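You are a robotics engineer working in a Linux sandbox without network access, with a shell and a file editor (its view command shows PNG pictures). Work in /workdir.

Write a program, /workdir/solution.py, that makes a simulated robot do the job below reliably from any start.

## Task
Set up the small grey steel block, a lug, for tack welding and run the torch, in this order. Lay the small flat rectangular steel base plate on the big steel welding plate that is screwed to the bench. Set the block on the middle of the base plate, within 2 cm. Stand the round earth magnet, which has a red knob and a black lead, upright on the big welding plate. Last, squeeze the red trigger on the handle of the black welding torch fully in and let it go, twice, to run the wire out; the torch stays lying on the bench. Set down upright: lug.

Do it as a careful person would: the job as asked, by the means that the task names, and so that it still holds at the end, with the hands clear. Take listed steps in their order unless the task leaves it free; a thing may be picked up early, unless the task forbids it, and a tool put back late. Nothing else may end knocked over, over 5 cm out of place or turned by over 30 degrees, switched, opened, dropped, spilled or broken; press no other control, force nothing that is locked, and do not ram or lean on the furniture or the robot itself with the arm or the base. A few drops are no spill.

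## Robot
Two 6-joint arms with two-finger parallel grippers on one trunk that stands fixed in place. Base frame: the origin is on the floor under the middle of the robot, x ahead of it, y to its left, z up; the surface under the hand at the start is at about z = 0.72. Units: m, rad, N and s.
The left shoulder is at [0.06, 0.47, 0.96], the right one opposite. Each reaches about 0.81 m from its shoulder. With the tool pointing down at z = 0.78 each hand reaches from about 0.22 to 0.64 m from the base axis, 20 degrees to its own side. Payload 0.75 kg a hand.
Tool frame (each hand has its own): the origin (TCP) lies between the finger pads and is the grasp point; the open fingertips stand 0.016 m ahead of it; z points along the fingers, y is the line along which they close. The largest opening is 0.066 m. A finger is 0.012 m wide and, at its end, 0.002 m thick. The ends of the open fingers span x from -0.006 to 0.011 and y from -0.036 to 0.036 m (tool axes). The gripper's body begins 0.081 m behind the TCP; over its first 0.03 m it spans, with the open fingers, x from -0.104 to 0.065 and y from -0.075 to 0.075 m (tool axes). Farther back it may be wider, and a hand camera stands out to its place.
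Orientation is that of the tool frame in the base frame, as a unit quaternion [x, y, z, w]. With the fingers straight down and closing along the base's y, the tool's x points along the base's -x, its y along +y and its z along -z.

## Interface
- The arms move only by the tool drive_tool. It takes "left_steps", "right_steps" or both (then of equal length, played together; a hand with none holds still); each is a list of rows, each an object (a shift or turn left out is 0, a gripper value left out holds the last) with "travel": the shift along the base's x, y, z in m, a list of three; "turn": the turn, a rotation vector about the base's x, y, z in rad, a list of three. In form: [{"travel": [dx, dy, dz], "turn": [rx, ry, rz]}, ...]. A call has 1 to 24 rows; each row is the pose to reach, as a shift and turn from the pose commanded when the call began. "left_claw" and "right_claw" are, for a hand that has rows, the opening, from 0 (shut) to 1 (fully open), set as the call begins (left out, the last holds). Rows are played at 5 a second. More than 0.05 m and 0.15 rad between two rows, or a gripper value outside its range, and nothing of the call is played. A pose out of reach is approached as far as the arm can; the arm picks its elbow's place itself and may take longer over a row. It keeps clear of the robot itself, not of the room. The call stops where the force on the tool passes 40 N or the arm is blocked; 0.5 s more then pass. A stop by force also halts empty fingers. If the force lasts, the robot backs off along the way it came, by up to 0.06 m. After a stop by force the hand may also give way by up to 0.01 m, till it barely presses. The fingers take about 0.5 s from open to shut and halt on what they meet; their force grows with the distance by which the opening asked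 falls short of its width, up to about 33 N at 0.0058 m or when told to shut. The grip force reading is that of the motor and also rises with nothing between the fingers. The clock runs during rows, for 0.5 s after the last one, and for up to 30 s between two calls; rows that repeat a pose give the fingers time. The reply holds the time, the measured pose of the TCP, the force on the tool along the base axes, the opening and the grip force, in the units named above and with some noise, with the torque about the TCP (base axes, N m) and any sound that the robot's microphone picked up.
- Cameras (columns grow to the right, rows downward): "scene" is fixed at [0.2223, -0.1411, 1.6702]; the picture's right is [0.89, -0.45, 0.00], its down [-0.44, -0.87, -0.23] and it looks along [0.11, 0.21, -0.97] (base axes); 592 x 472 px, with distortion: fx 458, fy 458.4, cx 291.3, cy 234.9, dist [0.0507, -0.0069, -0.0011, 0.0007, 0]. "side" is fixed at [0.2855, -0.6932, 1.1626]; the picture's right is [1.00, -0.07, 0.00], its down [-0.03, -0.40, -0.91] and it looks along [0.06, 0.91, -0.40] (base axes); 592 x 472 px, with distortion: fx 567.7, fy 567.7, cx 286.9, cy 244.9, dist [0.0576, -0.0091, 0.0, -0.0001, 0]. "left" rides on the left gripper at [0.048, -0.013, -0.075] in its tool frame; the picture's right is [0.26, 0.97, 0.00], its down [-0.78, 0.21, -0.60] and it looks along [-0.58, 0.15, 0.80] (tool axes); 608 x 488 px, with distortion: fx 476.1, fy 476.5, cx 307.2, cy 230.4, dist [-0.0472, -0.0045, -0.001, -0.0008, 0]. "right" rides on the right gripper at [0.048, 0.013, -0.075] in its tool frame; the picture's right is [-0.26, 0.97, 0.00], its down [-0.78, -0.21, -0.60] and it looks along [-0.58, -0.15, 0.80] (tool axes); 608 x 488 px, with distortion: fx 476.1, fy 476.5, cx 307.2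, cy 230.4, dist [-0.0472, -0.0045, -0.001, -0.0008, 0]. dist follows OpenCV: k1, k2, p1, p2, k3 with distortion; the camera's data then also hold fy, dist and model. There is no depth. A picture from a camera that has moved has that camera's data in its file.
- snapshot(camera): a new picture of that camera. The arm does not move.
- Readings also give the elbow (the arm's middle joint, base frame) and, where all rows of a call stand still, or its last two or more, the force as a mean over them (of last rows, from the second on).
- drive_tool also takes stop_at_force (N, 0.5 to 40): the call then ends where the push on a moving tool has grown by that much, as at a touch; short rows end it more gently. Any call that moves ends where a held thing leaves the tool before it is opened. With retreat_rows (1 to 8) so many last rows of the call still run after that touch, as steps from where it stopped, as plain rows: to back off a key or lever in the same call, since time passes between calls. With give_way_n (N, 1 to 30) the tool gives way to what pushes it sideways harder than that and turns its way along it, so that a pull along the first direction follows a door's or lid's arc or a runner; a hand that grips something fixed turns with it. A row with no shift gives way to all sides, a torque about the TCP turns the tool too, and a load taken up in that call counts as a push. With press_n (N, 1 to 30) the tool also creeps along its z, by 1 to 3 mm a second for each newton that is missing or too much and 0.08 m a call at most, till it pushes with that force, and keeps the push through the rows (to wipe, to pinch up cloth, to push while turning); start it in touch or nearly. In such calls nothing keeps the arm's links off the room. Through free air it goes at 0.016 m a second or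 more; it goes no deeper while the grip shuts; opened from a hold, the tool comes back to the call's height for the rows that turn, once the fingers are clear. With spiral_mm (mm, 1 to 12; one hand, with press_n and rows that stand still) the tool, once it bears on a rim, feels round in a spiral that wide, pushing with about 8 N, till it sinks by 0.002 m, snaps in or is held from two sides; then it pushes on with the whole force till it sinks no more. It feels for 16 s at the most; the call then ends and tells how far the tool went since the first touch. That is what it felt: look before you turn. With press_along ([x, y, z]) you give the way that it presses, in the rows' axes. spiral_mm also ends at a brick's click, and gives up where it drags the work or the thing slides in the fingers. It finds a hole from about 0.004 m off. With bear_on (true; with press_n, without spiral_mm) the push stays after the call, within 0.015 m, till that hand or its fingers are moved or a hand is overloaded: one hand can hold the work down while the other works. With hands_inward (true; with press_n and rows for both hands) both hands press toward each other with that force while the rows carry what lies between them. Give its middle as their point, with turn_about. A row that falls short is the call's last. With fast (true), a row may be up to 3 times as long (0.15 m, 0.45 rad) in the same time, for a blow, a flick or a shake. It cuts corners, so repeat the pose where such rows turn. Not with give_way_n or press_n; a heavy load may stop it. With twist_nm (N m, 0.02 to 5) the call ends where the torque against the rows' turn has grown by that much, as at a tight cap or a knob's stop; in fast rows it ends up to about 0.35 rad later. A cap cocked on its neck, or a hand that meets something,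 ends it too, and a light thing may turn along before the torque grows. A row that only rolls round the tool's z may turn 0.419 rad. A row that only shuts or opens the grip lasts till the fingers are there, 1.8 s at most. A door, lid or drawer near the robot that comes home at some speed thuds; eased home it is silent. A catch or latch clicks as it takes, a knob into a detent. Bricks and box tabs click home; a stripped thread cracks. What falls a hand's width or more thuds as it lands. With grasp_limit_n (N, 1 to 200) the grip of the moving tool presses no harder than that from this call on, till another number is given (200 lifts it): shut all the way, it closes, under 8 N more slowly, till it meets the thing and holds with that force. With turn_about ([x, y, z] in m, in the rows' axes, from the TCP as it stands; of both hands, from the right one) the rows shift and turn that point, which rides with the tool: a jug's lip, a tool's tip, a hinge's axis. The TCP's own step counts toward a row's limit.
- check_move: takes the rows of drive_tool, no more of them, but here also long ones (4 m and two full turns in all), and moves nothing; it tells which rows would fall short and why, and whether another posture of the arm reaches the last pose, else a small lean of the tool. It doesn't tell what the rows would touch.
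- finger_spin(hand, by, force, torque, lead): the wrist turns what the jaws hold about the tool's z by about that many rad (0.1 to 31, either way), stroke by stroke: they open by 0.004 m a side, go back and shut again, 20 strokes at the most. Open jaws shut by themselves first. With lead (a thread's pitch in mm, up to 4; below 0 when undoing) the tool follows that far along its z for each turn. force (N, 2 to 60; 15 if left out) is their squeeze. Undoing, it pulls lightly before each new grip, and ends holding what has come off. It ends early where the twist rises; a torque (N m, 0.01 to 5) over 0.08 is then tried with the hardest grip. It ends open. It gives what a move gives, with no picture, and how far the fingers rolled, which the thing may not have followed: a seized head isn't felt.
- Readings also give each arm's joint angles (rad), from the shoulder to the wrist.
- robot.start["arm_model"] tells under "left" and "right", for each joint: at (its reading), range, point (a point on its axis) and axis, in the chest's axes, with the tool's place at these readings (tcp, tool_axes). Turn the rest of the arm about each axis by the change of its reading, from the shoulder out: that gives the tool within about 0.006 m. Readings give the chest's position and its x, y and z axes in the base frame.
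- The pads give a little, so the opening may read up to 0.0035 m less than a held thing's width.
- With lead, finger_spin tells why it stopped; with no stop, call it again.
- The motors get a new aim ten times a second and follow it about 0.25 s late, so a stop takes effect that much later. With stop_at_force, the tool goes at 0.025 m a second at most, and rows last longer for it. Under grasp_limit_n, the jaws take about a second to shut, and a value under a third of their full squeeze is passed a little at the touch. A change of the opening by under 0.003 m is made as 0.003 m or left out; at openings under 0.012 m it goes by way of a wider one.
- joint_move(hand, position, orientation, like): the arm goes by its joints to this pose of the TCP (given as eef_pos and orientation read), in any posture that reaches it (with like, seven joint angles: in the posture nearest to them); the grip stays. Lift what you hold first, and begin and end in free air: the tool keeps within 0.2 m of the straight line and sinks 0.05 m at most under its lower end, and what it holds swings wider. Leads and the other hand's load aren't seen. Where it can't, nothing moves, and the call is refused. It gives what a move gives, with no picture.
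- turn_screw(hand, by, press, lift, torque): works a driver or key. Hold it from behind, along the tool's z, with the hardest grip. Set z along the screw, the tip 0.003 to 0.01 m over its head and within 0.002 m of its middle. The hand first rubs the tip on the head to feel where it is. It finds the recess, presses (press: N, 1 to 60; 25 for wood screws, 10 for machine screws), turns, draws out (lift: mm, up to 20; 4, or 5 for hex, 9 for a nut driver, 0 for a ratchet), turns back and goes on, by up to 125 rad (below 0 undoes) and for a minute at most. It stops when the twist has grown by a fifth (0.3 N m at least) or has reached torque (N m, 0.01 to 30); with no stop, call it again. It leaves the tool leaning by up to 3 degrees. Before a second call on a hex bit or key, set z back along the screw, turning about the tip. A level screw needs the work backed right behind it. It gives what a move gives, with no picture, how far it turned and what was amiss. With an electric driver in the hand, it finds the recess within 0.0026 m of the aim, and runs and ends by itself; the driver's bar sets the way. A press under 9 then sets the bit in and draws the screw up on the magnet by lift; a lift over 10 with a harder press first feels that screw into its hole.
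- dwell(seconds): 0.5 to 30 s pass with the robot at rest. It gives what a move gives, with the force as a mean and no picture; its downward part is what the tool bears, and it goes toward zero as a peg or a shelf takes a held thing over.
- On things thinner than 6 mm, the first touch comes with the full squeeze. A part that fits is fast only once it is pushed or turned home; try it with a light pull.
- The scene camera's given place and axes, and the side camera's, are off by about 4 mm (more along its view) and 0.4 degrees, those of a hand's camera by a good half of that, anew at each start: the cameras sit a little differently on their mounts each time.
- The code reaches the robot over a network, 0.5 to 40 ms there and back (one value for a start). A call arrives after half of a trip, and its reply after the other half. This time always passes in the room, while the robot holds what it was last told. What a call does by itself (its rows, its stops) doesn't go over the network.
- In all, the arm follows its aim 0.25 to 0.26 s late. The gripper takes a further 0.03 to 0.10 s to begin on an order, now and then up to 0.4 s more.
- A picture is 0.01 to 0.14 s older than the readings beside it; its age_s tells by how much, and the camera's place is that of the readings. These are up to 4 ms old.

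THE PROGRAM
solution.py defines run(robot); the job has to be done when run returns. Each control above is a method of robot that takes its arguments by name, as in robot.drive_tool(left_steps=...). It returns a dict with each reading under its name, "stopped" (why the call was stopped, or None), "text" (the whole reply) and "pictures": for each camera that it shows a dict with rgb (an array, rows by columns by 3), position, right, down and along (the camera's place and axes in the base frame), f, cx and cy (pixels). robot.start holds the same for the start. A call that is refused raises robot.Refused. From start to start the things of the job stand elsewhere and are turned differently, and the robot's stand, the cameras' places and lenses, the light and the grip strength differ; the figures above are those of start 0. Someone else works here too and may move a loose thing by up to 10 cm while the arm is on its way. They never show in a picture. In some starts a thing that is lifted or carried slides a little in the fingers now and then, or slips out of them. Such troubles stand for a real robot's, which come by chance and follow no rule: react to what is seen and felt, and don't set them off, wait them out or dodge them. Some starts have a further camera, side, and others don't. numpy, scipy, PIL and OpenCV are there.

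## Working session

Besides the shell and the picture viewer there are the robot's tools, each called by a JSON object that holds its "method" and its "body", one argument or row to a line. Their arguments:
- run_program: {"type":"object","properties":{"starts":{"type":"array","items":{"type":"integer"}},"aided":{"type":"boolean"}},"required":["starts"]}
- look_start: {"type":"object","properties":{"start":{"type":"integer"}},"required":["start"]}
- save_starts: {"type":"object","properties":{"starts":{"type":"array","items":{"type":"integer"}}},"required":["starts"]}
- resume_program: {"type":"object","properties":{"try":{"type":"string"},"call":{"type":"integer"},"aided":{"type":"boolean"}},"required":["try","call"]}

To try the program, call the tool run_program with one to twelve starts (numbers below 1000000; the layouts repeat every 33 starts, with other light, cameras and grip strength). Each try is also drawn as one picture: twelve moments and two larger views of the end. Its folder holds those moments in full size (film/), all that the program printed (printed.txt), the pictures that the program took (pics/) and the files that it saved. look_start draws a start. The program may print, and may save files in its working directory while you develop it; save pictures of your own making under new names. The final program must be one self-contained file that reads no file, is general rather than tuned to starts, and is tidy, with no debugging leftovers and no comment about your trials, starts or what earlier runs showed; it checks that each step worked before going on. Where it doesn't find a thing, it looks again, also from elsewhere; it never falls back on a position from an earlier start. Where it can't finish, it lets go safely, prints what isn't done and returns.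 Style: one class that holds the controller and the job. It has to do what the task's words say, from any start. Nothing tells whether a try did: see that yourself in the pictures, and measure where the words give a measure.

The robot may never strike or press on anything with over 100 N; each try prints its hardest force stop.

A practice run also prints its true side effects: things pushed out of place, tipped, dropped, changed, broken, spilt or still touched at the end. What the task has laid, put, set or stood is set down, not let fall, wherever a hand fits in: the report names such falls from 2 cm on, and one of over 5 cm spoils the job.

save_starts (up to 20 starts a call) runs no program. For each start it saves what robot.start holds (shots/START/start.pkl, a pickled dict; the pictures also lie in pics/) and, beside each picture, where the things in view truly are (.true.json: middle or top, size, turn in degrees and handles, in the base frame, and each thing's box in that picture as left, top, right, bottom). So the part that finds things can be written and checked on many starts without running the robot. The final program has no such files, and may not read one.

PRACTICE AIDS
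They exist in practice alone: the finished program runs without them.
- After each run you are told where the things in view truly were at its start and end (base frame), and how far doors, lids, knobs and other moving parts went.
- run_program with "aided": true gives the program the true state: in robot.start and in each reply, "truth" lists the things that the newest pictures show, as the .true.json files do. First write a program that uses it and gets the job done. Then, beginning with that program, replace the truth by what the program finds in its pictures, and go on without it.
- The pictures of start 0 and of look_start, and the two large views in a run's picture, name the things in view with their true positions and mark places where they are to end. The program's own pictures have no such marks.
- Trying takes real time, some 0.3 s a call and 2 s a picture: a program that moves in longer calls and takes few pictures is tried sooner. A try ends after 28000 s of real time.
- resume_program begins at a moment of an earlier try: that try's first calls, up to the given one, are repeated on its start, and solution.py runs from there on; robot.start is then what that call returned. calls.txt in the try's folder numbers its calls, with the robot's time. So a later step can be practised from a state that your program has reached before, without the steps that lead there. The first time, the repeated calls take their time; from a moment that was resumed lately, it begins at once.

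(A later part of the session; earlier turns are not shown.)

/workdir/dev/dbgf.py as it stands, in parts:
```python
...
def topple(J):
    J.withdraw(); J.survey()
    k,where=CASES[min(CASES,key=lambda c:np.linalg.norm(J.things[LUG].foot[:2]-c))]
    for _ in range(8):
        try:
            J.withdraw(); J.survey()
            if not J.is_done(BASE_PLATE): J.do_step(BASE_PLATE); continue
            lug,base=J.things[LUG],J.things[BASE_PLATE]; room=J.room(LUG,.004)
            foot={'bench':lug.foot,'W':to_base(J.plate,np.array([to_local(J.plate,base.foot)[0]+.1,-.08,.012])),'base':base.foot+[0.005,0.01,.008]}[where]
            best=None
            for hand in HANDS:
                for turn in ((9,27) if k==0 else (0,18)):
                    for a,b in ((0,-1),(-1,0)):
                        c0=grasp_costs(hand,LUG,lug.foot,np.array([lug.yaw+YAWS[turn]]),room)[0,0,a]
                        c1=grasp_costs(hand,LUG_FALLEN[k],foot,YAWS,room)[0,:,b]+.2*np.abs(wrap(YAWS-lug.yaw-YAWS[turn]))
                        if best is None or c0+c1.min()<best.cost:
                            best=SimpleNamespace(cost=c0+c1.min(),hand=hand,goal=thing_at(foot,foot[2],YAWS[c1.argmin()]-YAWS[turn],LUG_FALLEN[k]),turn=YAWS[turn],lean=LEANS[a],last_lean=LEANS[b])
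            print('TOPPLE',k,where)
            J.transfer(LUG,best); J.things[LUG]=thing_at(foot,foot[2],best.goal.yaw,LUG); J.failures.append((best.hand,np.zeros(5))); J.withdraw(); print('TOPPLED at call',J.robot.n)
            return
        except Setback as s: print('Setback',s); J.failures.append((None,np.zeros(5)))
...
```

```bash
cd /workdir/dev; cat p2.py
```

```text
# ---------------------------------------------------------------- arms and planning

HANDS = ("left", "right")
SHOULDER = {"left": np.array([0.06, 0.47, 0.96]), "right": np.array([0.06, -0.47, 0.96])}
UPPER_ARM, FOREARM, WRIST = 0.3059, 0.300, 0.1997
JOINT_LOW = np.array([-2.6, -2.8, 0.65, -2.6, 0.25, -2.95])
JOINT_HIGH = np.array([2.6, -0.21, 2.75, 2.6, 2.1, 2.95])
LIFT, ELBOW = 1, 2   # the joints that raise the upper arm and bend the elbow
STRETCHED = 1.25     # an elbow that is bent less than this
PARKED = {"left": np.array([0.0, 0.21, 0.97, -1.8, 0.0]),
          "right": np.array([0.0, -0.21, 0.97, 1.8, 0.0])}

# Boxes to keep clear of, as x, y and z ranges: the robot's platform in the base frame; the
# grinder, its rest, post and buttons, the pot, the welder and the hand tools from the middle
# of the welding plate (x to the right along it, y away from the robot); the torch in its frame.
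PLATFORM = ((-0.3, 0.18), (-0.6, 0.6), (0.78, 0.84))
FIXTURES = (((0.365, 0.62), (0.035, 0.35), (0, 0.19)),
            ((0.363, 0.43), (-0.02, 0.035), (0.1, 0.115)),
            ((0.425, 0.438), (0.008, 0.025), (0, 0.11)),
            ((0.46, 0.545), (0.0, 0.045), (0, 0.065)),
            ((0.25, 0.36), (0.17, 0.28), (0, 0.105)),
            ((0.73, 1.1), (-0.04, 0.4), (0, 0.28)),
            ((-0.36, -0.22), (-0.16, 0.11), (0, 0.04)),
            ((0.0, 0.16), (0.18, 0.26), (0, 0.04)))
TORCH = (((-0.04, 0.12), (-0.021, 0.021), (0, 0.03)),
         ((-0.11, -0.04), (-0.005, 0.015), (0, 0.022)),
         ((-0.19, -0.11), (-0.075, 0.015), (0, 0.022)))

GAPS = (0.004, -0.001, -0.006)   # to those boxes; the smaller ones use up their safety margin

YAWS = np.radians(np.arange(0, 360, 10))
LEANS = np.radians(np.arange(-30, 51, 10))
STAGES = corners(np.arange(0.28, 0.62, 0.03), np.arange(-0.2, 0.25, 0.03), (BENCH_Z,))
LOOKOUTS = corners((0.28, 0.5), np.linspace(-0.4, 0.4, 5), (BENCH_Z,))
MIDDLE = np.array([0.35, 0, BENCH_Z])   # of the bench within reach
PLATE_SPOTS = corners(np.linspace(-0.15, 0.15, 4), (-0.1, 0, 0.1), (WELDING_PLATE[2],))


def tool_axes(poses):
    return about(2, poses[..., 3]) @ about(1, np.pi - poses[..., 4])


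def joint_angles(hand, place, axes):
    """Waist, shoulder, elbow, forearm roll, wrist pitch and wrist roll for these tool poses."""
    reach = place - WRIST * axes[..., 2] - SHOULDER[hand]
    span = np.linalg.norm(reach, axis=-1)
    waist, rise = np.arctan2(reach[..., 1], reach[..., 0]), np.arcsin(reach[..., 2] / span)
    upper, fore = (np.arccos(np.clip((a * a + span ** 2 - b * b) / (2 * a * span), -1, 1))
                   for a, b in ((UPPER_ARM, FOREARM), (FOREARM, UPPER_ARM)))
    w = about(1, rise - fore) @ about(2, -waist) @ axes @ about(1, -np.pi / 2)
    return np.stack([waist, -rise - upper, upper + fore, np.arctan2(w[..., 1, 0], -w[..., 2, 0]),
                     np.arccos(np.clip(w[..., 0, 0], -1, 1)),
                     np.arctan2(w[..., 0, 1], w[..., 0, 2])], -1)


def tool_pose(hand, q):
    """The tool's place and axes at these joint angles."""
    upper = about(2, q[..., 0]) @ about(1, q[..., 1])
    fore = upper @ about(1, q[..., 2])
    axes = (fore @ about(0, q[..., 3]) @ about(1, q[..., 4]) @ about(0, q[..., 5])
            @ about(1, np.pi / 2))
    return (SHOULDER[hand] + UPPER_ARM * upper[..., 0] + FOREARM * fore[..., 0]
            + WRIST * axes[..., 2]), axes


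def step_between(hand, start, end):
    """The tool's shift and turn from one set of joint angles to another."""
    (origin, place), (before, after) = tool_pose(hand, np.array([start, end]))
    return place - origin, Rotation.from_matrix(after @ before.T).as_rotvec()


def soft_joints(q, stickiness):
    """How far each joint sags under the arm's weight, and how far friction lets it trail."""
    forearm = FOREARM * np.cos(q[LIFT] + q[ELBOW])
    reach = UPPER_ARM * np.cos(q[LIFT]) + forearm
    return (np.array([0, 0.063 * reach, 0.02 * forearm, 0, 0, 0]),
            np.array([0.002, stickiness * max(reach, 0.25), 0.0065, 0.001, 0.002, 0.002]))


def pose_of(place, axes):
    yaw = np.arctan2(-axes[0, 1], axes[1, 1])
    return np.r_[place, yaw, np.arctan2(axes[:2, 2] @ [np.cos(yaw), np.sin(yaw)], -axes[2, 2])]


def backed(pose, distance, aside=0.0):
    """The pose drawn back along the fingers, and shifted toward the camera's side."""
    moved = np.array(pose, float)
    moved[..., :3] += tool_axes(moved) @ np.array([aside, 0, -distance])
    return moved


def raised(pose, height):
    return pose + np.array([0, 0, height, 0, 0])


def swung(hand, pose, angle):
    """The pose to which the waist alone takes the hand."""
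    place = SHOULDER[hand] + about(2, angle) @ (pose[:3] - SHOULDER[hand])
    return np.r_[place, pose[3] + angle, pose[4]]


def path_through(hand, stops, stride):
    """Poses a stride apart from stop to stop, ending gently.

    The wrist swings round the shoulder, so the arm is nowhere more stretched than at a stop.
    """
    stops = np.array(stops, float)
    offset = backed(stops, WRIST)[:, :2] - SHOULDER[hand][:2]
    bearing = np.arctan2(offset[:, 1], offset[:, 0])
    polar = np.c_[np.hypot(*offset.T), bearing, stops[:, 2], wrap(stops[:, 3] - bearing), stops[:, 4]]
    rows = []
    for a, b in zip(polar, polar[1:]):
        d = b - a
        shift = np.linalg.norm([d[0], d[1] * max(a[0], b[0]), d[2]])
        turn = np.hypot(d[1] + d[3], d[4])
        count = int(np.ceil(max(shift / stride, turn / 0.12, 1e-6)))
        rows += [a + d * (k + 1) / count for k in range(count)]
    rows.insert(-1, b - 0.3 * d / count)
    radius, bearing, z, yaw, lean = np.array(rows).T
    path = np.c_[radius * np.cos(bearing), radius * np.sin(bearing), z, yaw + bearing, lean]
    path[:, :2] += SHOULDER[hand][:2] + WRIST * tool_axes(path)[:, :2, 2]
    return path


def in_turns(start, end, bend):
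    """Steps between two sets of joint angles, each with the joint that moves alone, if any.

    In a stretched arm the friction of shoulder and elbow together reads as a force that would
    stop it. So they move in turns, with the shoulder always on the raised side of the way
    and the elbow going by no more than `bend` at a time. With no `bend` they move together.
    """
    if not bend or min(start[ELBOW], end[ELBOW]) > STRETCHED:
        return [(end, None)]
    way = np.linspace(start, end, 2 + int(abs(end - start)[ELBOW] / bend))
    rising, steps = end[LIFT] < start[LIFT], []
    for a, b in zip(way, way[1:]):
        middle = np.array(a if rising else b)
        middle[LIFT] = min(a[LIFT], b[LIFT])
        steps += zip((middle, b), (LIFT, ELBOW) if rising else (ELBOW, LIFT))
    return steps


def gripper_balls(hand):
    """Balls (x, y, z, radius) in the tool frame that cover the gripper; the fingers come first."""
    fingers = [(0.003, side * y, z, r) for side in (-1, 1) for y, z, r in
               ((0.034, 0.011, 0.005), (0.038, -0.005, 0.01), (0.042, -0.025, 0.016),
                (0.049, -0.055, 0.025))]
    rail = [(0, y, -0.088, 0.022) for y in (-0.058, -0.02, 0.02, 0.058)]
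    camera = (0.052, -0.013 if hand == "left" else 0.013, -0.082, 0.02)
    body = [(-0.095, 0, -0.112, 0.03), (-0.055, 0, -0.115, 0.032)]
    return np.array(fingers + rail + [camera] + body + [(0, 0, z, 0.04) for z in (-0.13, -0.2)])


def extent(thing):
    """The thing as an obstacle: its frame and its box."""
    length, width, height = thing.size
    return thing, ((-length / 2, length / 2), (-width / 2, width / 2), (0, height))


def higher_than(level, obstacles):
    return [(frame, box) for frame, box in obstacles if frame.foot[2] + box[2][1] > level + 0.003]


def distance_to(obstacles, points):
    """How far each point is from the nearest obstacle."""
    nearest = np.ones(np.shape(points)[:-1])
    for frame, box in obstacles:
        low, high = np.array(box).T
        local = to_local(frame, points)
        nearest = np.minimum(nearest, np.linalg.norm(local - np.clip(local, low, high), axis=-1))
    return nearest


def awkwardness(hand, poses, obstacles, load=np.zeros((0, 4)), least_gap=GAPS[0]):
    """The cost of each pose: it rises near a joint's limit or an obstacle, and is infinite there."""
    axes = tool_axes(poses)
    q = joint_angles(hand, poses[..., :3], axes)
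    margin = np.minimum(q - JOINT_LOW, JOINT_HIGH - q)
    cost = np.where(margin.min(-1) > 0, (np.clip(1 - margin / 0.4, 0, 1) ** 2).sum(-1), np.inf)
    cost += 8 * np.maximum(STRETCHED - q[..., ELBOW], 0) ** 2
    possible = np.isfinite(cost)
    balls = np.vstack([gripper_balls(hand), load])
    centres = poses[possible][:, None, :3] + balls[:, :3] @ axes[possible].swapaxes(1, 2)
    gaps = distance_to(obstacles, centres) - balls[:, 3]
    over_bench = (centres[..., 2] - balls[:, 3] - BENCH_Z)[:, 8:len(balls) - len(load)]
    gap = np.minimum(gaps.min(1), over_bench.min(1))
    cost[possible] += np.where(gap > least_gap, 3 * np.maximum(1 - gap / 0.025, 0) ** 2, np.inf)
    return cost


def vantage(hand, pose, obstacles):
    """A pose from which the hand's camera looks down on this one, as upright as the arm lets it."""
    leans = np.minimum(pose[4], (0.2, 0.35, 0.5, 0.7, 0.9))
    poses = backed(np.c_[np.tile(pose[:4], (len(leans), 1)), leans], 0.11, 0.035)
    return poses[(np.minimum(awkwardness(hand, poses, obstacles), 20) + 5 * leans).argmin()]


def way_up(hand, pose, obstacles):
    """The steepest free way off a pose, between straight up and back along the fingers."""
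    for way in np.linspace(raised(pose, 1), backed(pose, 1), 5) - pose:
        poses = pose + np.outer((0.02, 0.04, 0.06), way)
        if np.isfinite(awkwardness(hand, poses, obstacles, least_gap=0.008)).all():
            break
    return way


def grip_of(size):
    """How a thing is held: how far ahead of the TCP and how high on it, the turns of the hand
    against its length that fit with their costs, and the cost of leaning."""
    turns = np.full(len(YAWS), np.inf)
    if size == MAGNET:
        return 0.004, 0.037, np.zeros(len(YAWS)), 1.0
    turns[::18] = 0
    if size == BASE_PLATE:
        return 0.014, 0.002, turns, 8.0
    if size == TORCH_HANDLE:
        return 0.012, 0.015, turns, 3.0
    if size == LUG_FALLEN[0]:
        return 0.012, 0.011, np.roll(turns, 9), 0.5
    if size == LUG_FALLEN[1]:
        return 0.012, 0.022, turns, 0.5
    turns[9::18] = 0.5
    return 0.007, 0.023, turns, 2.0


def grasp_pose(size, foot, yaw, lean):
    """The hand's pose on a thing that stands at foot; the last three may be arrays."""
    depth, height = grip_of(size)[:2]
    angles = np.stack(np.broadcast_arrays(foot[..., 0], yaw, lean)[1:], -1)
    axes = about(2, angles[..., 0]) @ about(1, np.pi - angles[..., 1])
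    lift = height + (0.005 * np.abs(np.sin(angles[..., 1:])) if size == BASE_PLATE else 0)
    return np.concatenate([foot + lift * UP - axes @ np.array([0.004, 0, depth]), angles], -1)


def grasp_costs(hand, size, feet, yaws, room):
    """The cost of holding a thing at each foot, by yaw and lean of the hand.

    `room` holds the obstacles, the gap to them, and the poses at which things have gone wrong.
    """
    feet = np.reshape(feet, (-1, 1, 1, 3))
    obstacles = higher_than(feet[..., 2].max(), room.obstacles)
    poses = grasp_pose(size, feet, yaws[:, None], LEANS)
    cost = awkwardness(hand, poses, obstacles, least_gap=room.gap) + grip_of(size)[3] * LEANS ** 2
    possible = np.isfinite(cost)
    cost[possible] += 0.3 * awkwardness(hand, backed(poses[possible], 0.05), obstacles,
                                        least_gap=room.gap)
    for failed_hand, failed in room.failures:
        apart = wrap(poses - failed) / [0.018, 0.018, 0.018, 0.6, 0.4]
        cost += 1.5 * (failed_hand == hand) * np.exp(-(apart ** 2).sum(-1))
    return cost


def tipping(lug, up):
    """How to tip a lug whose top points along `up`: into which size, and by which turns of the hand.

    Tipping brings up the face that lies ahead of the hand. None for a lug that stands right.
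    """
    turns = grip_of(lug.size)[2]
    if lug.size in LUG_FALLEN:
        ahead = about(2, lug.yaw + YAWS)[..., 0]
        return SimpleNamespace(into=LUG, turns=np.where(ahead @ up > -0.5, turns, np.inf))
    if up[2] < -0.5:
        return SimpleNamespace(into=LUG_FALLEN[0], turns=grip_of(LUG_FALLEN[0])[2])
    return None


def place_costs(hand, size, feet, room, tip):
    """The cost of setting a thing down at each foot, by yaw and by the lean at which it was taken.

    A lug is tipped by taking it at the least lean and setting it down at the greatest.
    """
    cost = grasp_costs(hand, tip.into if tip else size, feet, YAWS, room)
    return np.where(LEANS == LEANS[0], cost[..., -1:], np.inf) if tip else cost


def best_transfer(thing, feet, prices, room, tip=None):
    """The easiest way to take a thing and set it down at one of these feet.

    `prices` is the cost of the thing ending at each foot with each of YAWS.
    """
    turn_costs = tip.turns if tip else grip_of(thing.size)[2]
    best = SimpleNamespace(cost=np.inf)
    for hand in HANDS:
        picks = grasp_costs(hand, thing.size, thing.foot, thing.yaw + YAWS, room)[0]
        picks = picks + turn_costs[:, None]
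        places = place_costs(hand, thing.size, feet, room, tip)
        for turn, lean in np.argwhere(np.isfinite(picks)):
            swing = np.abs(wrap(YAWS - thing.yaw - YAWS[turn]))
            total = picks[turn, lean] + places[..., lean] + np.roll(prices, turn, 1) + 0.2 * swing
            spot, yaw = np.unravel_index(total.argmin(), total.shape)
            if total[spot, yaw] < best.cost:
                goal = thing_at(feet[spot], feet[spot][2], YAWS[yaw] - YAWS[turn],
                                tip.into if tip else thing.size)
                best = SimpleNamespace(cost=total[spot, yaw], hand=hand, goal=goal, turn=YAWS[turn],
                                       lean=LEANS[lean], last_lean=LEANS[-1 if tip else lean])
    return best


def onward_costs(size, stages, feet, prices, room, tip):
    """What it costs to bring a thing on to one of these feet from each stage and each of YAWS."""
    turn_costs = tip.turns if tip else grip_of(size)[2]
    onward = np.full((len(stages), len(YAWS)), np.inf)
    for hand in HANDS:
        places = place_costs(hand, size, feet, room, tip) + prices.min(1)[:, None, None]
        whole = (grasp_costs(hand, size, stages, YAWS, room) + places.min((0, 1))).min(-1)
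        for turn in np.flatnonzero(np.isfinite(turn_costs)):
            onward = np.minimum(onward, np.roll(whole, -turn, 1) + turn_costs[turn])
    return onward


def best_route(hand, start, goal, obstacles, load=np.zeros((0, 4))):
    """The stops from start to goal: up, across and down, as low as the obstacles let it be.

    A load is kept above the higher of its two places, and may be drawn back as it is lifted.
    """
    heights, behind = (0, 0.015, 0.035, 0.06, 0.1, 0.16), -np.r_[about(2, start[3])[:, 0], 0, 0]
    least = 0.03 + np.maximum([goal[2] - start[2], start[2] - goal[2]], 0) if len(load) else (0, 0)
    routes, climb = [], 30 if len(load) else 8
    for up, down, back in itertools.product(heights, heights, (0, 0.05, 0.09) if len(load) else (0,)):
        stops = [start, raised(start, least[0] + up) + back * behind,
                 raised(goal, least[1] + down), goal]
        path = path_through(hand, stops, 0.015)
        away = np.minimum(*(np.linalg.norm(path[:, :3] - end[:3], axis=1) for end in (start, goal)))
        cost = np.where(away > 0.03, awkwardness(hand, path, obstacles, load),
                        awkwardness(hand, path, obstacles))
        worst = np.sort(np.minimum(cost, 30))[-5:].mean()
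        routes.append((worst + climb * (up + down) + 3 * back, stops))
    return min(routes, key=lambda route: route[0])[1][1:]
```

```bash
cd /workdir/dev; cat p1.py p1b.py
```

```text
"""Set up a lug for tack welding and run the torch, with a two-armed robot.

The scene camera gives the rough places of things; the hand cameras guide every grasp.
A hand's pose is written (x, y, z, yaw, lean): yaw turns the hand about the vertical, and
lean tips the fingers forward about the line along which they close.
"""
import contextlib
import itertools
from types import SimpleNamespace

import cv2
import numpy as np
from scipy.spatial.transform import Rotation

BENCH_Z = 0.72
UP = np.array([0.0, 0.0, 1.0])

# Sizes of the things (length, width, height).
WELDING_PLATE = (0.40, 0.30, 0.012)
BASE_PLATE = (0.10, 0.06, 0.008)
LUG = (0.04, 0.02, 0.03)
LUG_FALLEN = ((0.04, 0.03, 0.02), (0.03, 0.02, 0.04))   # on its side, and on its end
LUGS = (LUG, *LUG_FALLEN)
MAGNET = (0.05, 0.05, 0.046)
TORCH_HANDLE = (0.055, 0.042, 0.03)   # the part of the handle that bears the trigger
PLATE_Z = BENCH_Z + WELDING_PLATE[2]

# The gripper, in the tool frame.
OPENING = 0.066
FINGER_OUTLINE = np.array([[0.0165, 0.0481, -0.020], [0.0091, 0.0331, 0.016],
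                           [-0.0013, 0.0330, 0.016], [-0.0133, 0.0361, -0.020]])
FINGER_ROOT = np.array([[0.027, 0.063, -0.05], [0.027, 0.037, -0.05], [-0.024, 0.037, -0.05]])


# ---------------------------------------------------------------- geometry

def about(axis, angle):
    """Rotation matrices about the x (0), y (1) or z (2) axis; angle may be an array."""
    angle = np.asarray(angle, float)
    i, j = (axis + 1) % 3, (axis + 2) % 3
    out = np.zeros(angle.shape + (3, 3))
    out[..., axis, axis] = 1
    out[..., i, i] = out[..., j, j] = np.cos(angle)
    out[..., j, i] = np.sin(angle)
    out[..., i, j] = -np.sin(angle)
    return out


def rotation(vector):
    return Rotation.from_rotvec(vector).as_matrix()


def wrap(angle, period=2 * np.pi):
    return (angle + period / 2) % period - period / 2


def thing_at(xy, z, yaw, size):
    """A thing whose foot has its middle at (xy, z) and whose length points along yaw."""
    return SimpleNamespace(foot=np.array([xy[0], xy[1], z], float), yaw=float(yaw), size=size)


def to_base(thing, points):
    return np.asarray(points, float) @ about(2, thing.yaw).T + thing.foot


def to_local(thing, points):
    return (np.asarray(points, float) - thing.foot) @ about(2, thing.yaw)


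def corners(xs, ys, zs):
    return np.array([[x, y, z] for x in xs for y in ys for z in zs], float)


def nearest_first(points, near):
    return points[np.linalg.norm(points - near, axis=1).argsort()]


def top_face(size):
    return corners((-size[0] / 2, size[0] / 2), (-size[1] / 2, size[1] / 2), (size[2],))


def circles(*rings):
    """Points on level circles, each given as (radius, height)."""
    angle = np.linspace(0, 2 * np.pi, 36, endpoint=False)
    return np.vstack([np.c_[r * np.cos(angle), r * np.sin(angle), np.full(36, z)]
                      for r, z in rings])


def lies_over(support, foot, inset=0.0):
    return np.all(np.abs(to_local(support, foot)[:2]) < np.array(support.size[:2]) / 2 - inset)


def on_steel(thing):
    return thing.foot[2] > BENCH_Z + 0.006


def shows_by_lines(thing):
    """A lug that stands on steel has that steel's tint, and shows only by its edges."""
    return on_steel(thing) and thing.size in LUGS


def coloured_parts(thing):
    """The convex, evenly coloured parts by which a thing is seen: (colour, points)."""
    size = thing.size
    if size == MAGNET:
        return [("red", circles((0.016, 0.032), (0.016, 0.042), (0.012, 0.046)))]
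    if size == TORCH_HANDLE:
        return [("red", corners((-0.026, 0.026), (-0.0207, -0.0143), (0.012, 0.020))),
                ("teal", corners((-0.022, 0.028), (0.0, 0.010), (0.030,)))]
    top = top_face(size)
    if shows_by_lines(thing):
        return [("lines", top), ("lines", np.vstack([top, top * [1, 1, 0]]))]
    return [("any" if on_steel(thing) else "steel", top)]


# ---------------------------------------------------------------- pictures

def make_view(picture):
    """A picture with its camera; `usable` marks the pixels that nothing known hides."""
    axes = np.array([picture["right"], picture["down"], picture["along"]], float).T
    rgb = np.asarray(picture["rgb"], np.float32)
    usable = np.zeros(rgb.shape[:2], np.uint8)
    usable[3:-3, 3:-3] = 1
    matrix = np.array([[picture["f"], 0, picture["cx"]],
                       [0, picture.get("fy", picture["f"]), picture["cy"]], [0, 0, 1]], float)
    return SimpleNamespace(rgb=rgb, usable=usable, matrix=matrix,
                           dist=np.array(picture.get("dist", [0] * 5), float),
                           pos=np.array(picture["position"], float),
                           rot=Rotation.from_matrix(axes).as_matrix())


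def project(view, points):
    """Pixels of points; those behind the camera land far outside the picture."""
    local = (np.asarray(points, float) - view.pos) @ view.rot
    depth = np.maximum(local[..., 2], 0.002)
    x, y = local[..., 0] / depth, local[..., 1] / depth
    k1, k2, p1, p2, k3 = view.dist
    r2 = x * x + y * y
    near = np.minimum(r2, 1.5)
    gain = 1 + near * (k1 + near * (k2 + near * k3))
    inside = r2 < 1.5
    xd = x * gain + inside * (2 * p1 * x * y + p2 * (r2 + 2 * x * x))
    yd = y * gain + inside * (p1 * (r2 + 2 * y * y) + 2 * p2 * x * y)
    pixels = np.stack([xd, yd], -1) * np.diag(view.matrix)[:2] + view.matrix[:2, 2]
    return np.where(local[..., 2:] > 0.002, pixels, pixels + 1e4 * (np.abs(pixels) < 1e3))


def rays(view, pixels):
    """The directions in which these pixels look."""
    flat = cv2.undistortPoints(np.asarray(pixels, float).reshape(-1, 1, 2), view.matrix, view.dist)
    return np.c_[flat.reshape(-1, 2), np.ones(len(flat))] @ view.rot.T


def on_level(view, pixels, z):
    """The points at height z that these pixels show."""
    ways = rays(view, pixels)
    return view.pos + ways * ((z - view.pos[2]) / np.minimum(ways[:, 2:], -1e-3))


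def sample(image, pixels):
    pixels = np.asarray(pixels, np.float32)
    return cv2.remap(image, pixels[..., 0], pixels[..., 1], cv2.INTER_LINEAR,
                     borderMode=cv2.BORDER_CONSTANT)


def hide(view, points, margin):
    """Mark the convex hull of these points as hidden, and `margin` pixels round it."""
    ahead = (points - view.pos) @ view.rot[:, 2] > 0.004
    if ahead.sum() >= 3:
        pixels = np.clip(project(view, points[ahead]), -8000, 8000)
        hull = cv2.convexHull(pixels.round().astype(np.int32))
        cv2.fillConvexPoly(view.usable, hull, 0)
        cv2.polylines(view.usable, [hull], True, 0, 2 * margin + 1)


def tint(view, colour):
    """How strongly each pixel has this colour, whatever the brightness of the light.

    Steel is more violet than the bench, and the small parts more so than the welding plate.
    """
    r, g, b = np.log(cv2.GaussianBlur(view.rgb, (0, 0), 1.0) + 6).transpose(2, 0, 1)
    if colour == "steel":
        return b + 0.5 * r - 1.5 * g
    if colour == "red":
        return r - g - np.maximum(g - b, 0) * 1.3
    return np.minimum(g, b) - r


def edge_image(view, colour):
    """An image that is higher on a part of this colour than round it, with unbiased edges."""
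    r, g, b = cv2.GaussianBlur(view.rgb, (0, 0), 1.0).transpose(2, 0, 1)
    if colour == "steel":
        ratio = (b + 6) / ((r + g) / 2 + 6)
        bench = np.percentile(ratio[(g > np.median(g)) & (r < 1.25 * g)], 30)
        return b - bench * (r + g) / 2
    if colour == "red":
        return r - 1.6 * g + 0.5 * b
    if colour == "teal":
        return (g + b) / 2 - r
    if colour == "lines":
        return 100 * np.log((r + g + b) / 3 + 20)
    return -(r + g + b) / 3


def outline(view, points, closed=True):
    """Points along the outline of a convex part (or an open line), and their outward normals."""
    pixels = project(view, points)
    if closed:
        order = cv2.convexHull(pixels.astype(np.float32), returnPoints=False).ravel()
        pairs = zip(order, np.roll(order, -1))
    else:
        pairs = zip(range(len(points) - 1), range(1, len(points)))
    along, normals = [], []
    for i, j in pairs:
        side = pixels[j] - pixels[i]
        length = np.linalg.norm(side) + 1e-9
        normal = np.array([side[1], -side[0]]) / length
        normal *= np.sign(normal @ (pixels[i] - pixels.mean(0)))
        count = int(np.clip(length / 3, 1, 60))
        end = min(0.5, 4 / length)
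        along += [points[i] + (points[j] - points[i]) * t for t in np.linspace(end, 1 - end, count)]
        normals += [normal] * count
    return np.array(along), np.array(normals)


def moved_view(view, pivot, change):
    """The view with its camera shifted by change[:3] and turned about pivot by change[3:]."""
    turn = rotation(change[3:])
    return SimpleNamespace(**{**vars(view), "rot": turn @ view.rot,
                              "pos": pivot + change[:3] + turn @ (view.pos - pivot)})


def find_edges(view, image, pixels, normals, reach, either_way):
    """For each outline pixel: the distance along its normal to the best edge, and its strength."""
    steps = np.arange(-reach - 1, reach + 1.01, 0.5)
    line = pixels[:, None] + steps[:, None] * normals[:, None]
    tangent = normals[:, None, ::-1] * [1, -1]
    profile = sum(sample(image, line + k * tangent) for k in (-2, 0, 2)) / 3
    free = sample(view.usable, line) > 0
    fall = (profile[:, :-4] - profile[:, 4:]) * (free[:, :-4] & free[:, 4:])
    fall, steps = np.abs(fall) if either_way else fall, steps[2:-2]
    best = (fall * (1 - 0.3 * (steps / reach) ** 2))[:, 1:-1].argmax(1) + 1
    before, peak, after = (fall[np.arange(len(best)), best + k] for k in (-1, 0, 1))
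    fine = np.clip(0.5 * (before - after) / np.minimum(before - 2 * peak + after, -1e-6), -1, 1)
    return steps[best] + 0.5 * fine, peak, free[:, len(steps) // 2 + 2]


def fit_camera(view, parts, pivot, spread, reaches, closed=True):
    """Move the camera until the outlines of parts (colour, points) lie on edges of the picture.

    `spread` is the expected size of each of the six changes, `reaches` the search distances
    in pixels. Returns the change, and the share of the unhidden outline that lies on an edge.
    """
    images = {colour: edge_image(view, colour) for colour, _ in parts}
    change, share = np.zeros(6), 0.0
    for reach in reaches:
        now = moved_view(view, pivot, change)
        found = []
        for colour, shape in parts:
            points, normals = outline(now, shape, closed)
            pixels = project(now, points)
            offset, strength, seen = find_edges(view, images[colour], pixels, normals, reach,
                                                colour in ("any", "lines"))
            if seen.sum() >= 4:
                weight = np.clip(strength / max(np.percentile(strength[seen], 60), 1.0), 0, 1) ** 2
                clear = np.minimum(strength / 10, 1) if colour == "lines" else np.ones(len(seen))
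                goal = pixels + offset[:, None] * normals
                found.append(np.c_[points, normals, goal, weight, clear][seen])
        if not found:
            return change, 0.0
        points, normals, goal, rest = np.split(np.vstack(found), [3, 5, 7], axis=1)
        weight, clear = rest.T

        def misses(trial):
            return ((project(moved_view(view, pivot, trial), points) - goal) * normals).sum(1)

        for width in np.array([0.6, 0.4, 0.25, 0.25]) * reach:
            miss = misses(change)
            slope = np.stack([misses(change + step) - miss for step in np.eye(6) * 1e-5], 1) / 1e-5
            trust = weight / (1 + (miss / width) ** 2) ** 2 * min(1, 30 / len(miss)) / width
            normal = slope.T * trust @ slope + np.diag(1 / spread ** 2)
            change = change - np.linalg.solve(normal, slope.T * trust @ miss + change / spread ** 2)
        share = np.mean((np.abs(misses(change)) < 1.5) & (weight > 0.08)) * clear.mean()
    return change, share


def sharpness(view):
    """How sharp a line runs through each pixel, up to 1; soft shadows do not count."""
    light = np.log(cv2.GaussianBlur(view.rgb.mean(2), (0, 0), 1.0) + 20)
    slope = np.hypot(*np.gradient(light - cv2.GaussianBlur(light, (0, 0), 3.0)))
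    return np.minimum(slope / 0.012, 1)


def find_rectangles(view, like, radius, step, turns):
    """Places round a steel box, at its level, where its top may be, as (score, thing).

    The score, up to 1, tells how well the steel's tint falls across all four sides,
    or, for a lug on steel, how well sharp lines run along them.
    """
    size, centre = like.size, to_base(like, [0, 0, like.size[2]])
    if shows_by_lines(like):
        image, band, taps = sharpness(view) / 0.35, 3, ((-3, -0.5), (0, 1), (3, -0.5))
    else:
        image = tint(view, "steel") / (0.035 if on_steel(like) else 0.1)
        band = max(3, round(min(0.28 * size[1], 0.014) / step)) | 1
        taps = ((-(band + 1) / 2, 1), ((band + 1) / 2, -1))
    half = int((radius + 0.7 * size[0]) / step)
    axis = np.arange(-half, half + 1) * step
    grid = np.stack([*np.meshgrid(axis, axis), np.zeros((len(axis),) * 2)], -1)
    pixels = project(view, grid + centre)
    free = sample(np.float32(view.usable & (view.rgb.mean(2) > 16)), pixels)
    flat = np.dstack([sample(image, pixels) * free, free])
    long, short = size[0] / 2 / step, size[1] / 2 / step
    found = []
    for yaw in turns:
        warp = cv2.getRotationMatrix2D((half, half), np.degrees(yaw), 1)
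        turned = cv2.warpAffine(flat, warp, flat.shape[:2])
        sides = []
        for dim, (away, length) in enumerate([(short, long), (long, short)]):
            box = (int(1.7 * length) | 1, band)
            strip = cv2.blur(turned, box[::-1] if dim else box, borderType=cv2.BORDER_CONSTANT)
            mean = np.where(strip[..., 1] > 0.3, strip[..., 0] / (strip[..., 1] + 1e-6), np.nan)
            sides += [sum(weight * np.roll(mean, sign * round(away + offset), dim)
                          for offset, weight in taps) for sign in (-1, 1)]
        sides = np.clip(sides, -1, 0.9 + 0.1 * np.tanh(sides))
        seen = np.isfinite(sides).sum(0)
        score = (np.nan_to_num(sides).sum(0) / (0.5 * seen + 2)
                 + np.nan_to_num(sides, nan=1).min(0) * seen / 4) / 2
        score[(seen < 3) | (np.hypot(grid[..., 0], grid[..., 1]) > radius)] = 0
        peaks = (score == cv2.dilate(score, np.ones((9, 9)))) & (score > 0.25)
        for row, column in np.argwhere(peaks):
            xy = centre + about(2, yaw) @ grid[row, column]
            found.append((float(score[row, column]), thing_at(xy, like.foot[2], yaw, size)))
    return found


def red_outlines(view):
    """The pixels round each red patch."""
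    mask = ((tint(view, "red") > 0.5) & (view.usable > 0)).astype(np.uint8)
    contours = cv2.findContours(mask, cv2.RETR_EXTERNAL, cv2.CHAIN_APPROX_NONE)[0]
    return [contour[:, 0] for contour in contours if len(contour) >= 8]


def red_patches(view, z):
    """The red patches, taken as lying at height z, as things of their apparent size."""
    patches = []
    for pixels in red_outlines(view):
        centre, (a, b), angle = cv2.minAreaRect(np.float32(on_level(view, pixels, z)[:, :2] * 1000))
        patches.append(thing_at(np.array(centre) / 1000, z, np.radians(angle + 90 * (a < b)),
                                (max(a, b) / 1000, min(a, b) / 1000, 0)))
    return patches


def fit_thing(view, thing, pivot, spread, reaches):
    """Refine a thing's place. What tilt and height it seems to have is the camera's error.

    Returns the thing, that error (a turn about pivot and a rise), and the outline's share.
    """
    parts = [(colour, to_base(thing, points)) for colour, points in coloured_parts(thing)]
    change, share = fit_camera(view, parts, pivot, np.array(spread), reaches)
    turn = rotation(change[3:])
    swing = np.arctan2(turn[1, 0] - turn[0, 1], turn[0, 0] + turn[1, 1])
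    xy = pivot + about(2, -swing) @ (thing.foot - pivot - change[:3] * [1, 1, 0])
    fitted = thing_at(xy, thing.foot[2], thing.yaw - swing, thing.size)
    return fitted, about(2, -swing) @ turn, change[2], share


def likeliest(found, least):
    """Of pairs (score, thing), the thing with the best score; None if that is too low."""
    score, thing = max(found, key=lambda pair: pair[0], default=(0, None))
    return thing if score > least else None


def find_welding_plate(view):
    """The welding plate, with its y pointing away from the robot; None if it is not seen."""
    like = thing_at((0.55, 0), BENCH_Z, 0, WELDING_PLATE)
    plate = likeliest(find_rectangles(view, like, 0.6, 0.006, np.radians(np.arange(0, 180, 3))), 0.5)
    if plate is not None:
        spread = (0.02, 0.02, 0.005, 0.003, 0.003, 0.1)
        plate = fit_thing(view, plate, plate.foot, spread, (6, 4, 2.5))[0]
        plate.yaw += np.pi * (to_local(plate, np.zeros(3))[1] > 0)
    return plate


def find_things(view, size, level, centre, radius):
    """Where things of this size seem to stand at this level, as (score up to 1, thing)."""
    if size == MAGNET:
        return [(1.15 - np.linalg.norm(np.subtract(patch.size[:2], (0.035, 0.032))) / 0.04,
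                 thing_at(patch.foot, level, 0, size))
                for patch in red_patches(view, level + 0.038)]
    if size != TORCH_HANDLE:
        step, turn = (0.003, 7.5) if size == BASE_PLATE else (0.002, 15)
        return find_rectangles(view, thing_at(centre, level, 0, size), radius, step,
                               np.radians(np.arange(0, 180, turn)))
    found, teal = [], tint(view, "teal")
    for patch, flip in itertools.product(red_patches(view, level + 0.018), (0, np.pi)):
        torch = thing_at(patch.foot, level, patch.yaw + flip, size)
        torch.foot = to_base(torch, [0, 0.018, 0])
        label = to_base(torch, corners((-0.012, 0, 0.012), (0.001, 0.005, 0.009), (0.03,)))
        labelled = min(sample(teal, project(view, label[None])).mean() / 0.12, 1)
        misfit = np.linalg.norm(np.subtract(patch.size[:2], (0.05, 0.008))) / 0.06
        found.append((0.2 + labelled - misfit, torch))
    return found


def search_near(view, thing, radius):
    """The likely places of a thing within a radius of where it was; a lug may have toppled."""
    size = thing.size
    if size in (MAGNET, TORCH_HANDLE):
        middle = to_base(thing, [0, 0, 0.038] if size == MAGNET else [0, -0.016, 0.02])
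        found = []
        for pixels in red_outlines(view):
            ray = rays(view, cv2.minAreaRect(pixels)[0])[0]
            foot = thing.foot + view.pos + ray * (ray @ (middle - view.pos)) / (ray @ ray) - middle
            if np.linalg.norm(foot - thing.foot) < radius:
                found.append((cv2.contourArea(pixels), thing_at(foot, foot[2], thing.yaw, size)))
        return [likeliest(found, 0)]
    sizes, swing = ((BASE_PLATE,), 16) if size == BASE_PLATE else (LUGS, 88)
    turns = thing.yaw + np.radians(np.arange(-swing, swing + 1, 4))
    found = [pair for other in sizes for pair in find_rectangles(
        view, thing_at(thing.foot, thing.foot[2], 0, other), radius, 0.001, turns)]
    if shows_by_lines(thing):
        return [box for _, box in sorted(found, key=lambda pair: -pair[0])[:10]]
    return [likeliest([(score - 0.15 * (box.size != size), box) for score, box in found],
                      0.42 if on_steel(thing) else 0.25)]


def closer_look(view, thing, pivot, radius):
    """The thing as a hand's camera shows it, with that camera's tilt and rise; None if not there."""
    by_lines = shows_by_lines(thing)
    radius = max(radius, 0.012 * by_lines, 0.025 * (thing.size == MAGNET))
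    spread = (0.01, 0.01, 0.006, 0.03, 0.03, 0.001 if thing.size == MAGNET else 0.1)
    fits = []
    for guess in filter(None, search_near(view, thing, radius) if radius else [thing]):
        seen, turn, rise, share = fit_thing(view, guess, pivot, spread,
                                            (10, 5, 3) if by_lines else (24, 12, 6, 3))
        rise -= seen.foot[2] - thing.foot[2]
        seen.foot[2] = thing.foot[2]
        fits.append((share - 0.05 * (seen.size != thing.size), (seen, turn, rise)))
    return likeliest(fits, 0.47)


def mottling(view, lug):
    """The faint pattern of rust on the lug's upper face, whatever the shadows, as a unit vector."""
    grid = corners(np.linspace(-0.4, 0.4, 64), np.linspace(-0.32, 0.32, 26), (1,)) * lug.size
    light = np.log(sample(view.rgb, project(view, to_base(lug, grid).reshape(64, 26, 3))) + 6)
    pattern = cv2.GaussianBlur(light[..., 2] - light[..., 0], (0, 0), 3.0).ravel()
    return (pattern - pattern.mean()) / (pattern.std() * np.sqrt(len(pattern)) + 1e-9)
```

```bash
cd /workdir/dev; cat p1.py p1b.py p2.py p3.py dbg0.py > ../solution.py; python -c "import ast;ast.parse(open('../solution.py').read())"; cat sb.sh; cat tr.py; ls /workdir; ls /workdir/runs 2>/dev/null | tail -3
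```

```text
for d in /workdir/runs/$1_*; do s=$(basename $d); echo "=== $s"; python /workdir/dev/tr.py $s | cut -c1-130 | sed -E 's/steel |earth //; s/ goal.*//; s/tilt.*Setback//; s/PLAN //; s/ cost//; s/turn //; s/lean //; s/the hand does not see.*/unseen/' | awk '/^ /{printf "\n%s\n",$0;next}{printf "%s; ",$0}END{print ""}' | grep -v '^$'; done
"""python tr.py RUN from to : compact trace"""
import re,glob,sys
exec(''.join(open('/workdir/dev/'+f).read() for f in ('p1.py','p1b.py','p2.py')))
f=sorted(glob.glob(f'/workdir/runs/{sys.argv[1]}*/trace.txt'),key=len)[0]; L=open(f).read().split('\n')
def short(l):
    m=re.match(r'  #(\d+) t([\d.]+) (\w) to \(([^)]*)\) (\S+) (\S+) err \[([^]]*)\] \[([^]]*)\] F\[([^]]*)\] w(\S+) (.*)',l)
    if m:
        h='left' if m[3]=='l' else 'right'; g=np.r_[np.array(eval(m[4]))/1000,np.radians([float(m[5]),float(m[6])])]; e=np.array(m[7].split(),float)
        p=g+np.r_[e/1000,np.radians(np.array(m[8].split(),float))]; q=joint_angles(h,p[:3],tool_axes(p)); I=lambda v:','.join(f'{x:.0f}' for x in v)
        return f"{m[1]} {m[3]} {I(g[:3]*1000)} {I(np.degrees(g[3:]))} d{I(e)} F{I(np.array(m[9].split(),float))} e{q[2]:.2f} w{float(m[10]):.0f}"+(' T' if 'touch' in m[11] else '')
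    l=re.sub(r'Setback: the \w+ hand stopped in (row \d+) \(\w+ hand\): (.{18}).*',r'!! \1 \2',l)
    l=re.sub(r'sight \([^)]*\)','sight',l); l=re.sub(r'(\d)\.\d(?=[,)])',r'\1',l); l=re.sub(r' mount.*| None$','',l)
    return re.sub(r' +',' ',l).strip()[:130]
if len(sys.argv)==2:
    n=0
    for i,l in enumerate(L):
        if l.startswith(('PLAN','DRAG')): print(short(l))
        elif l.startswith('Setback'): print('   ',short(L[i-1]),short(l))
else:
    n=0
    for l in L:
        m=re.search(r'#(\d+)',l); n=int(m[1]) if m else n
        if int(sys.argv[2])<=n<=int(sys.argv[3]) and (len(sys.argv)>4 or not l.startswith('SURVEY')): print(short(l))
dev
pics
runs
shots
solution.py
start0
view
034_start82
034_start86
034_start97
```

{"method": "run_program", "body": {
  "starts": [97]
}}

```text
start 97: the program ran to its end; ended at 686 s after 189 calls; force stops 0; side effects: none; picture: runs/035_start97/film.png
truly, at the start (base frame, m): steel base plate middle [0.37, 0.069, 0.724], turned 116.0 degrees; welding plate top [0.6, 0.24, 0.732], turned -90.0 degrees; steel lug middle [0.332, 0.188, 0.735], turned 17.0 degrees; steel base plate top top [0.37, 0.069, 0.728], turned 116.0 degrees; earth magnet middle [0.58, -0.1, 0.743], turned 72.0 degrees; torch trigger middle [0.494, -0.207, 0.735], slid to -0.0 (shut 0.0, open 0.005); welding torch middle [0.485, -0.186, 0.735], turned -90.0 degrees; earth lead middle [0.58, -0.266, 0.732]; bench grinder start button middle [0.622, -0.249, 0.765], slid to -0.0 (shut 0.0, open 0.005); drive wheel middle [0.7, -0.165, 0.85], turned to 0.0 degrees (shut 0.0, open 360.0); bench grinder stop button middle [0.622, -0.293, 0.765], slid to -0.0 (shut 0.0, open 0.005)
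truly, at the end (base frame, m): steel base plate middle [0.551, 0.345, 0.736], turned 120.0 degrees; welding plate top [0.6, 0.24, 0.732], turned -90.0 degrees; steel lug middle [0.555, 0.339, 0.755], turned 19.0 degrees; steel base plate top top [0.551, 0.345, 0.74], turned 120.0 degrees; earth magnet middle [0.517, 0.126, 0.755], turned 122.0 degrees; torch trigger middle [0.491, -0.207, 0.735], slid to -0.0 (shut 0.0, open 0.005)
truly, parts that move: torch trigger slides from 0 (shut) to 5 (open) mm: -0 at the start, -0 to 5.1 on the way, -0 at the end; bench grinder start button slides from 0 (shut) to 5 (open) mm: -0 at the start, -0 to -0 on the way, -0 at the end; drive wheel turns from 0 (shut) to 360 (open) degrees: 0 at the start, 0 to 0 on the way, 0 at the end; bench grinder stop button slides from 0 (shut) to 5 (open) mm: -0 at the start, -0 to -0 on the way, -0 at the end
The job is done.
real 705 calls 189 clock 686.2
```

```bash
cd /workdir/dev; bash sb.sh 035; grep -n -E "top|Setback|PLAN|SURVEY inspect" /workdir/runs/035_start97/trace.txt | cut -c1-170
```

```text
=== 035_start97
base plate left 0.2 180 0; 
    #12 sight (370,71,720) 117.1 -> None share 0.20 : unseen
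base plate left -0.0 180 0; lug left 0.1 180 0; magnet right 11.0 10 40; magnet left 0.5 330 20; 
7:PLAN steel base plate left cost 0.2 turn 180 lean 0 goal (545.4,346.0,732) 110.0
12:Setback: the hand does not see the thing as it was.
21:  top 1.0 [0. 0. 1.]
23:SURVEY inspect (337.7,191.2,720) 15.0 ('(331.6,186.7,720) 18.4', (0.04, 0.02, 0.03), array([ 64.9, -73.7]))
24:PLAN steel base plate left cost -0.0 turn 180 lean 0 goal (545.4,346.0,732) 120.0
48:  top 1.0 [0. 0. 1.]
50:SURVEY inspect (339.6,191.7,720) 15.0 ('(331.5,186.4,720) 18.4', (0.04, 0.02, 0.03), array([-66.9, 268.4]))
51:PLAN steel lug left cost 0.1 turn 180 lean 0 goal (553.9,351.0,740) 20.0
55:  top 0.99 [0. 0. 1.]
58:  top 0.98 [0. 0. 1.]
80:  top 0.99 [0. 0. 1.]
82:SURVEY inspect (553.9,351.0,740) 20.0 ('(560.7,348.0,740) 20.3', (0.04, 0.02, 0.03), array([-9. , -1.8]))
83:PLAN earth magnet right cost 11.0 turn 10 lean 40 goal (400.0,40.0,720) 10.0
112:  top 0.99 [0. 0. 1.]
114:SURVEY inspect (560.7,348.0,740) 20.3 ('(562.3,345.2,740) 20.3', (0.04, 0.02, 0.03), array([-8.6, -2.6]))
115:PLAN earth magnet left cost 0.5 turn 330 lean 20 goal (517.2,145.7,732) 0.0
143:  top 0.99 [0. 0. 1.]
145:SURVEY inspect (562.3,345.2,740) 20.3 ('(562.4,345.2,740) 19.7', (0.04, 0.02, 0.03), array([-9.3, -1.9]))
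166:  top 0.99 [0. 0. 1.]
168:SURVEY inspect (562.4,345.2,740) 19.7 ('(561.9,345.0,740) 20.4', (0.04, 0.02, 0.03), array([-9.2, -1.4]))
```

```bash
cd /workdir/dev; sed -i 's/J.transfer(LUG,best); J.things/J.transfer(LUG,best); J.lug_up=-J.lug_up; J.things/' dbgf.py; grep -c "lug_up=-" dbgf.py; cat p1.py p1b.py p2.py p3.py dbg0.py dbgf.py > ../solution.py
```

```text
1
```

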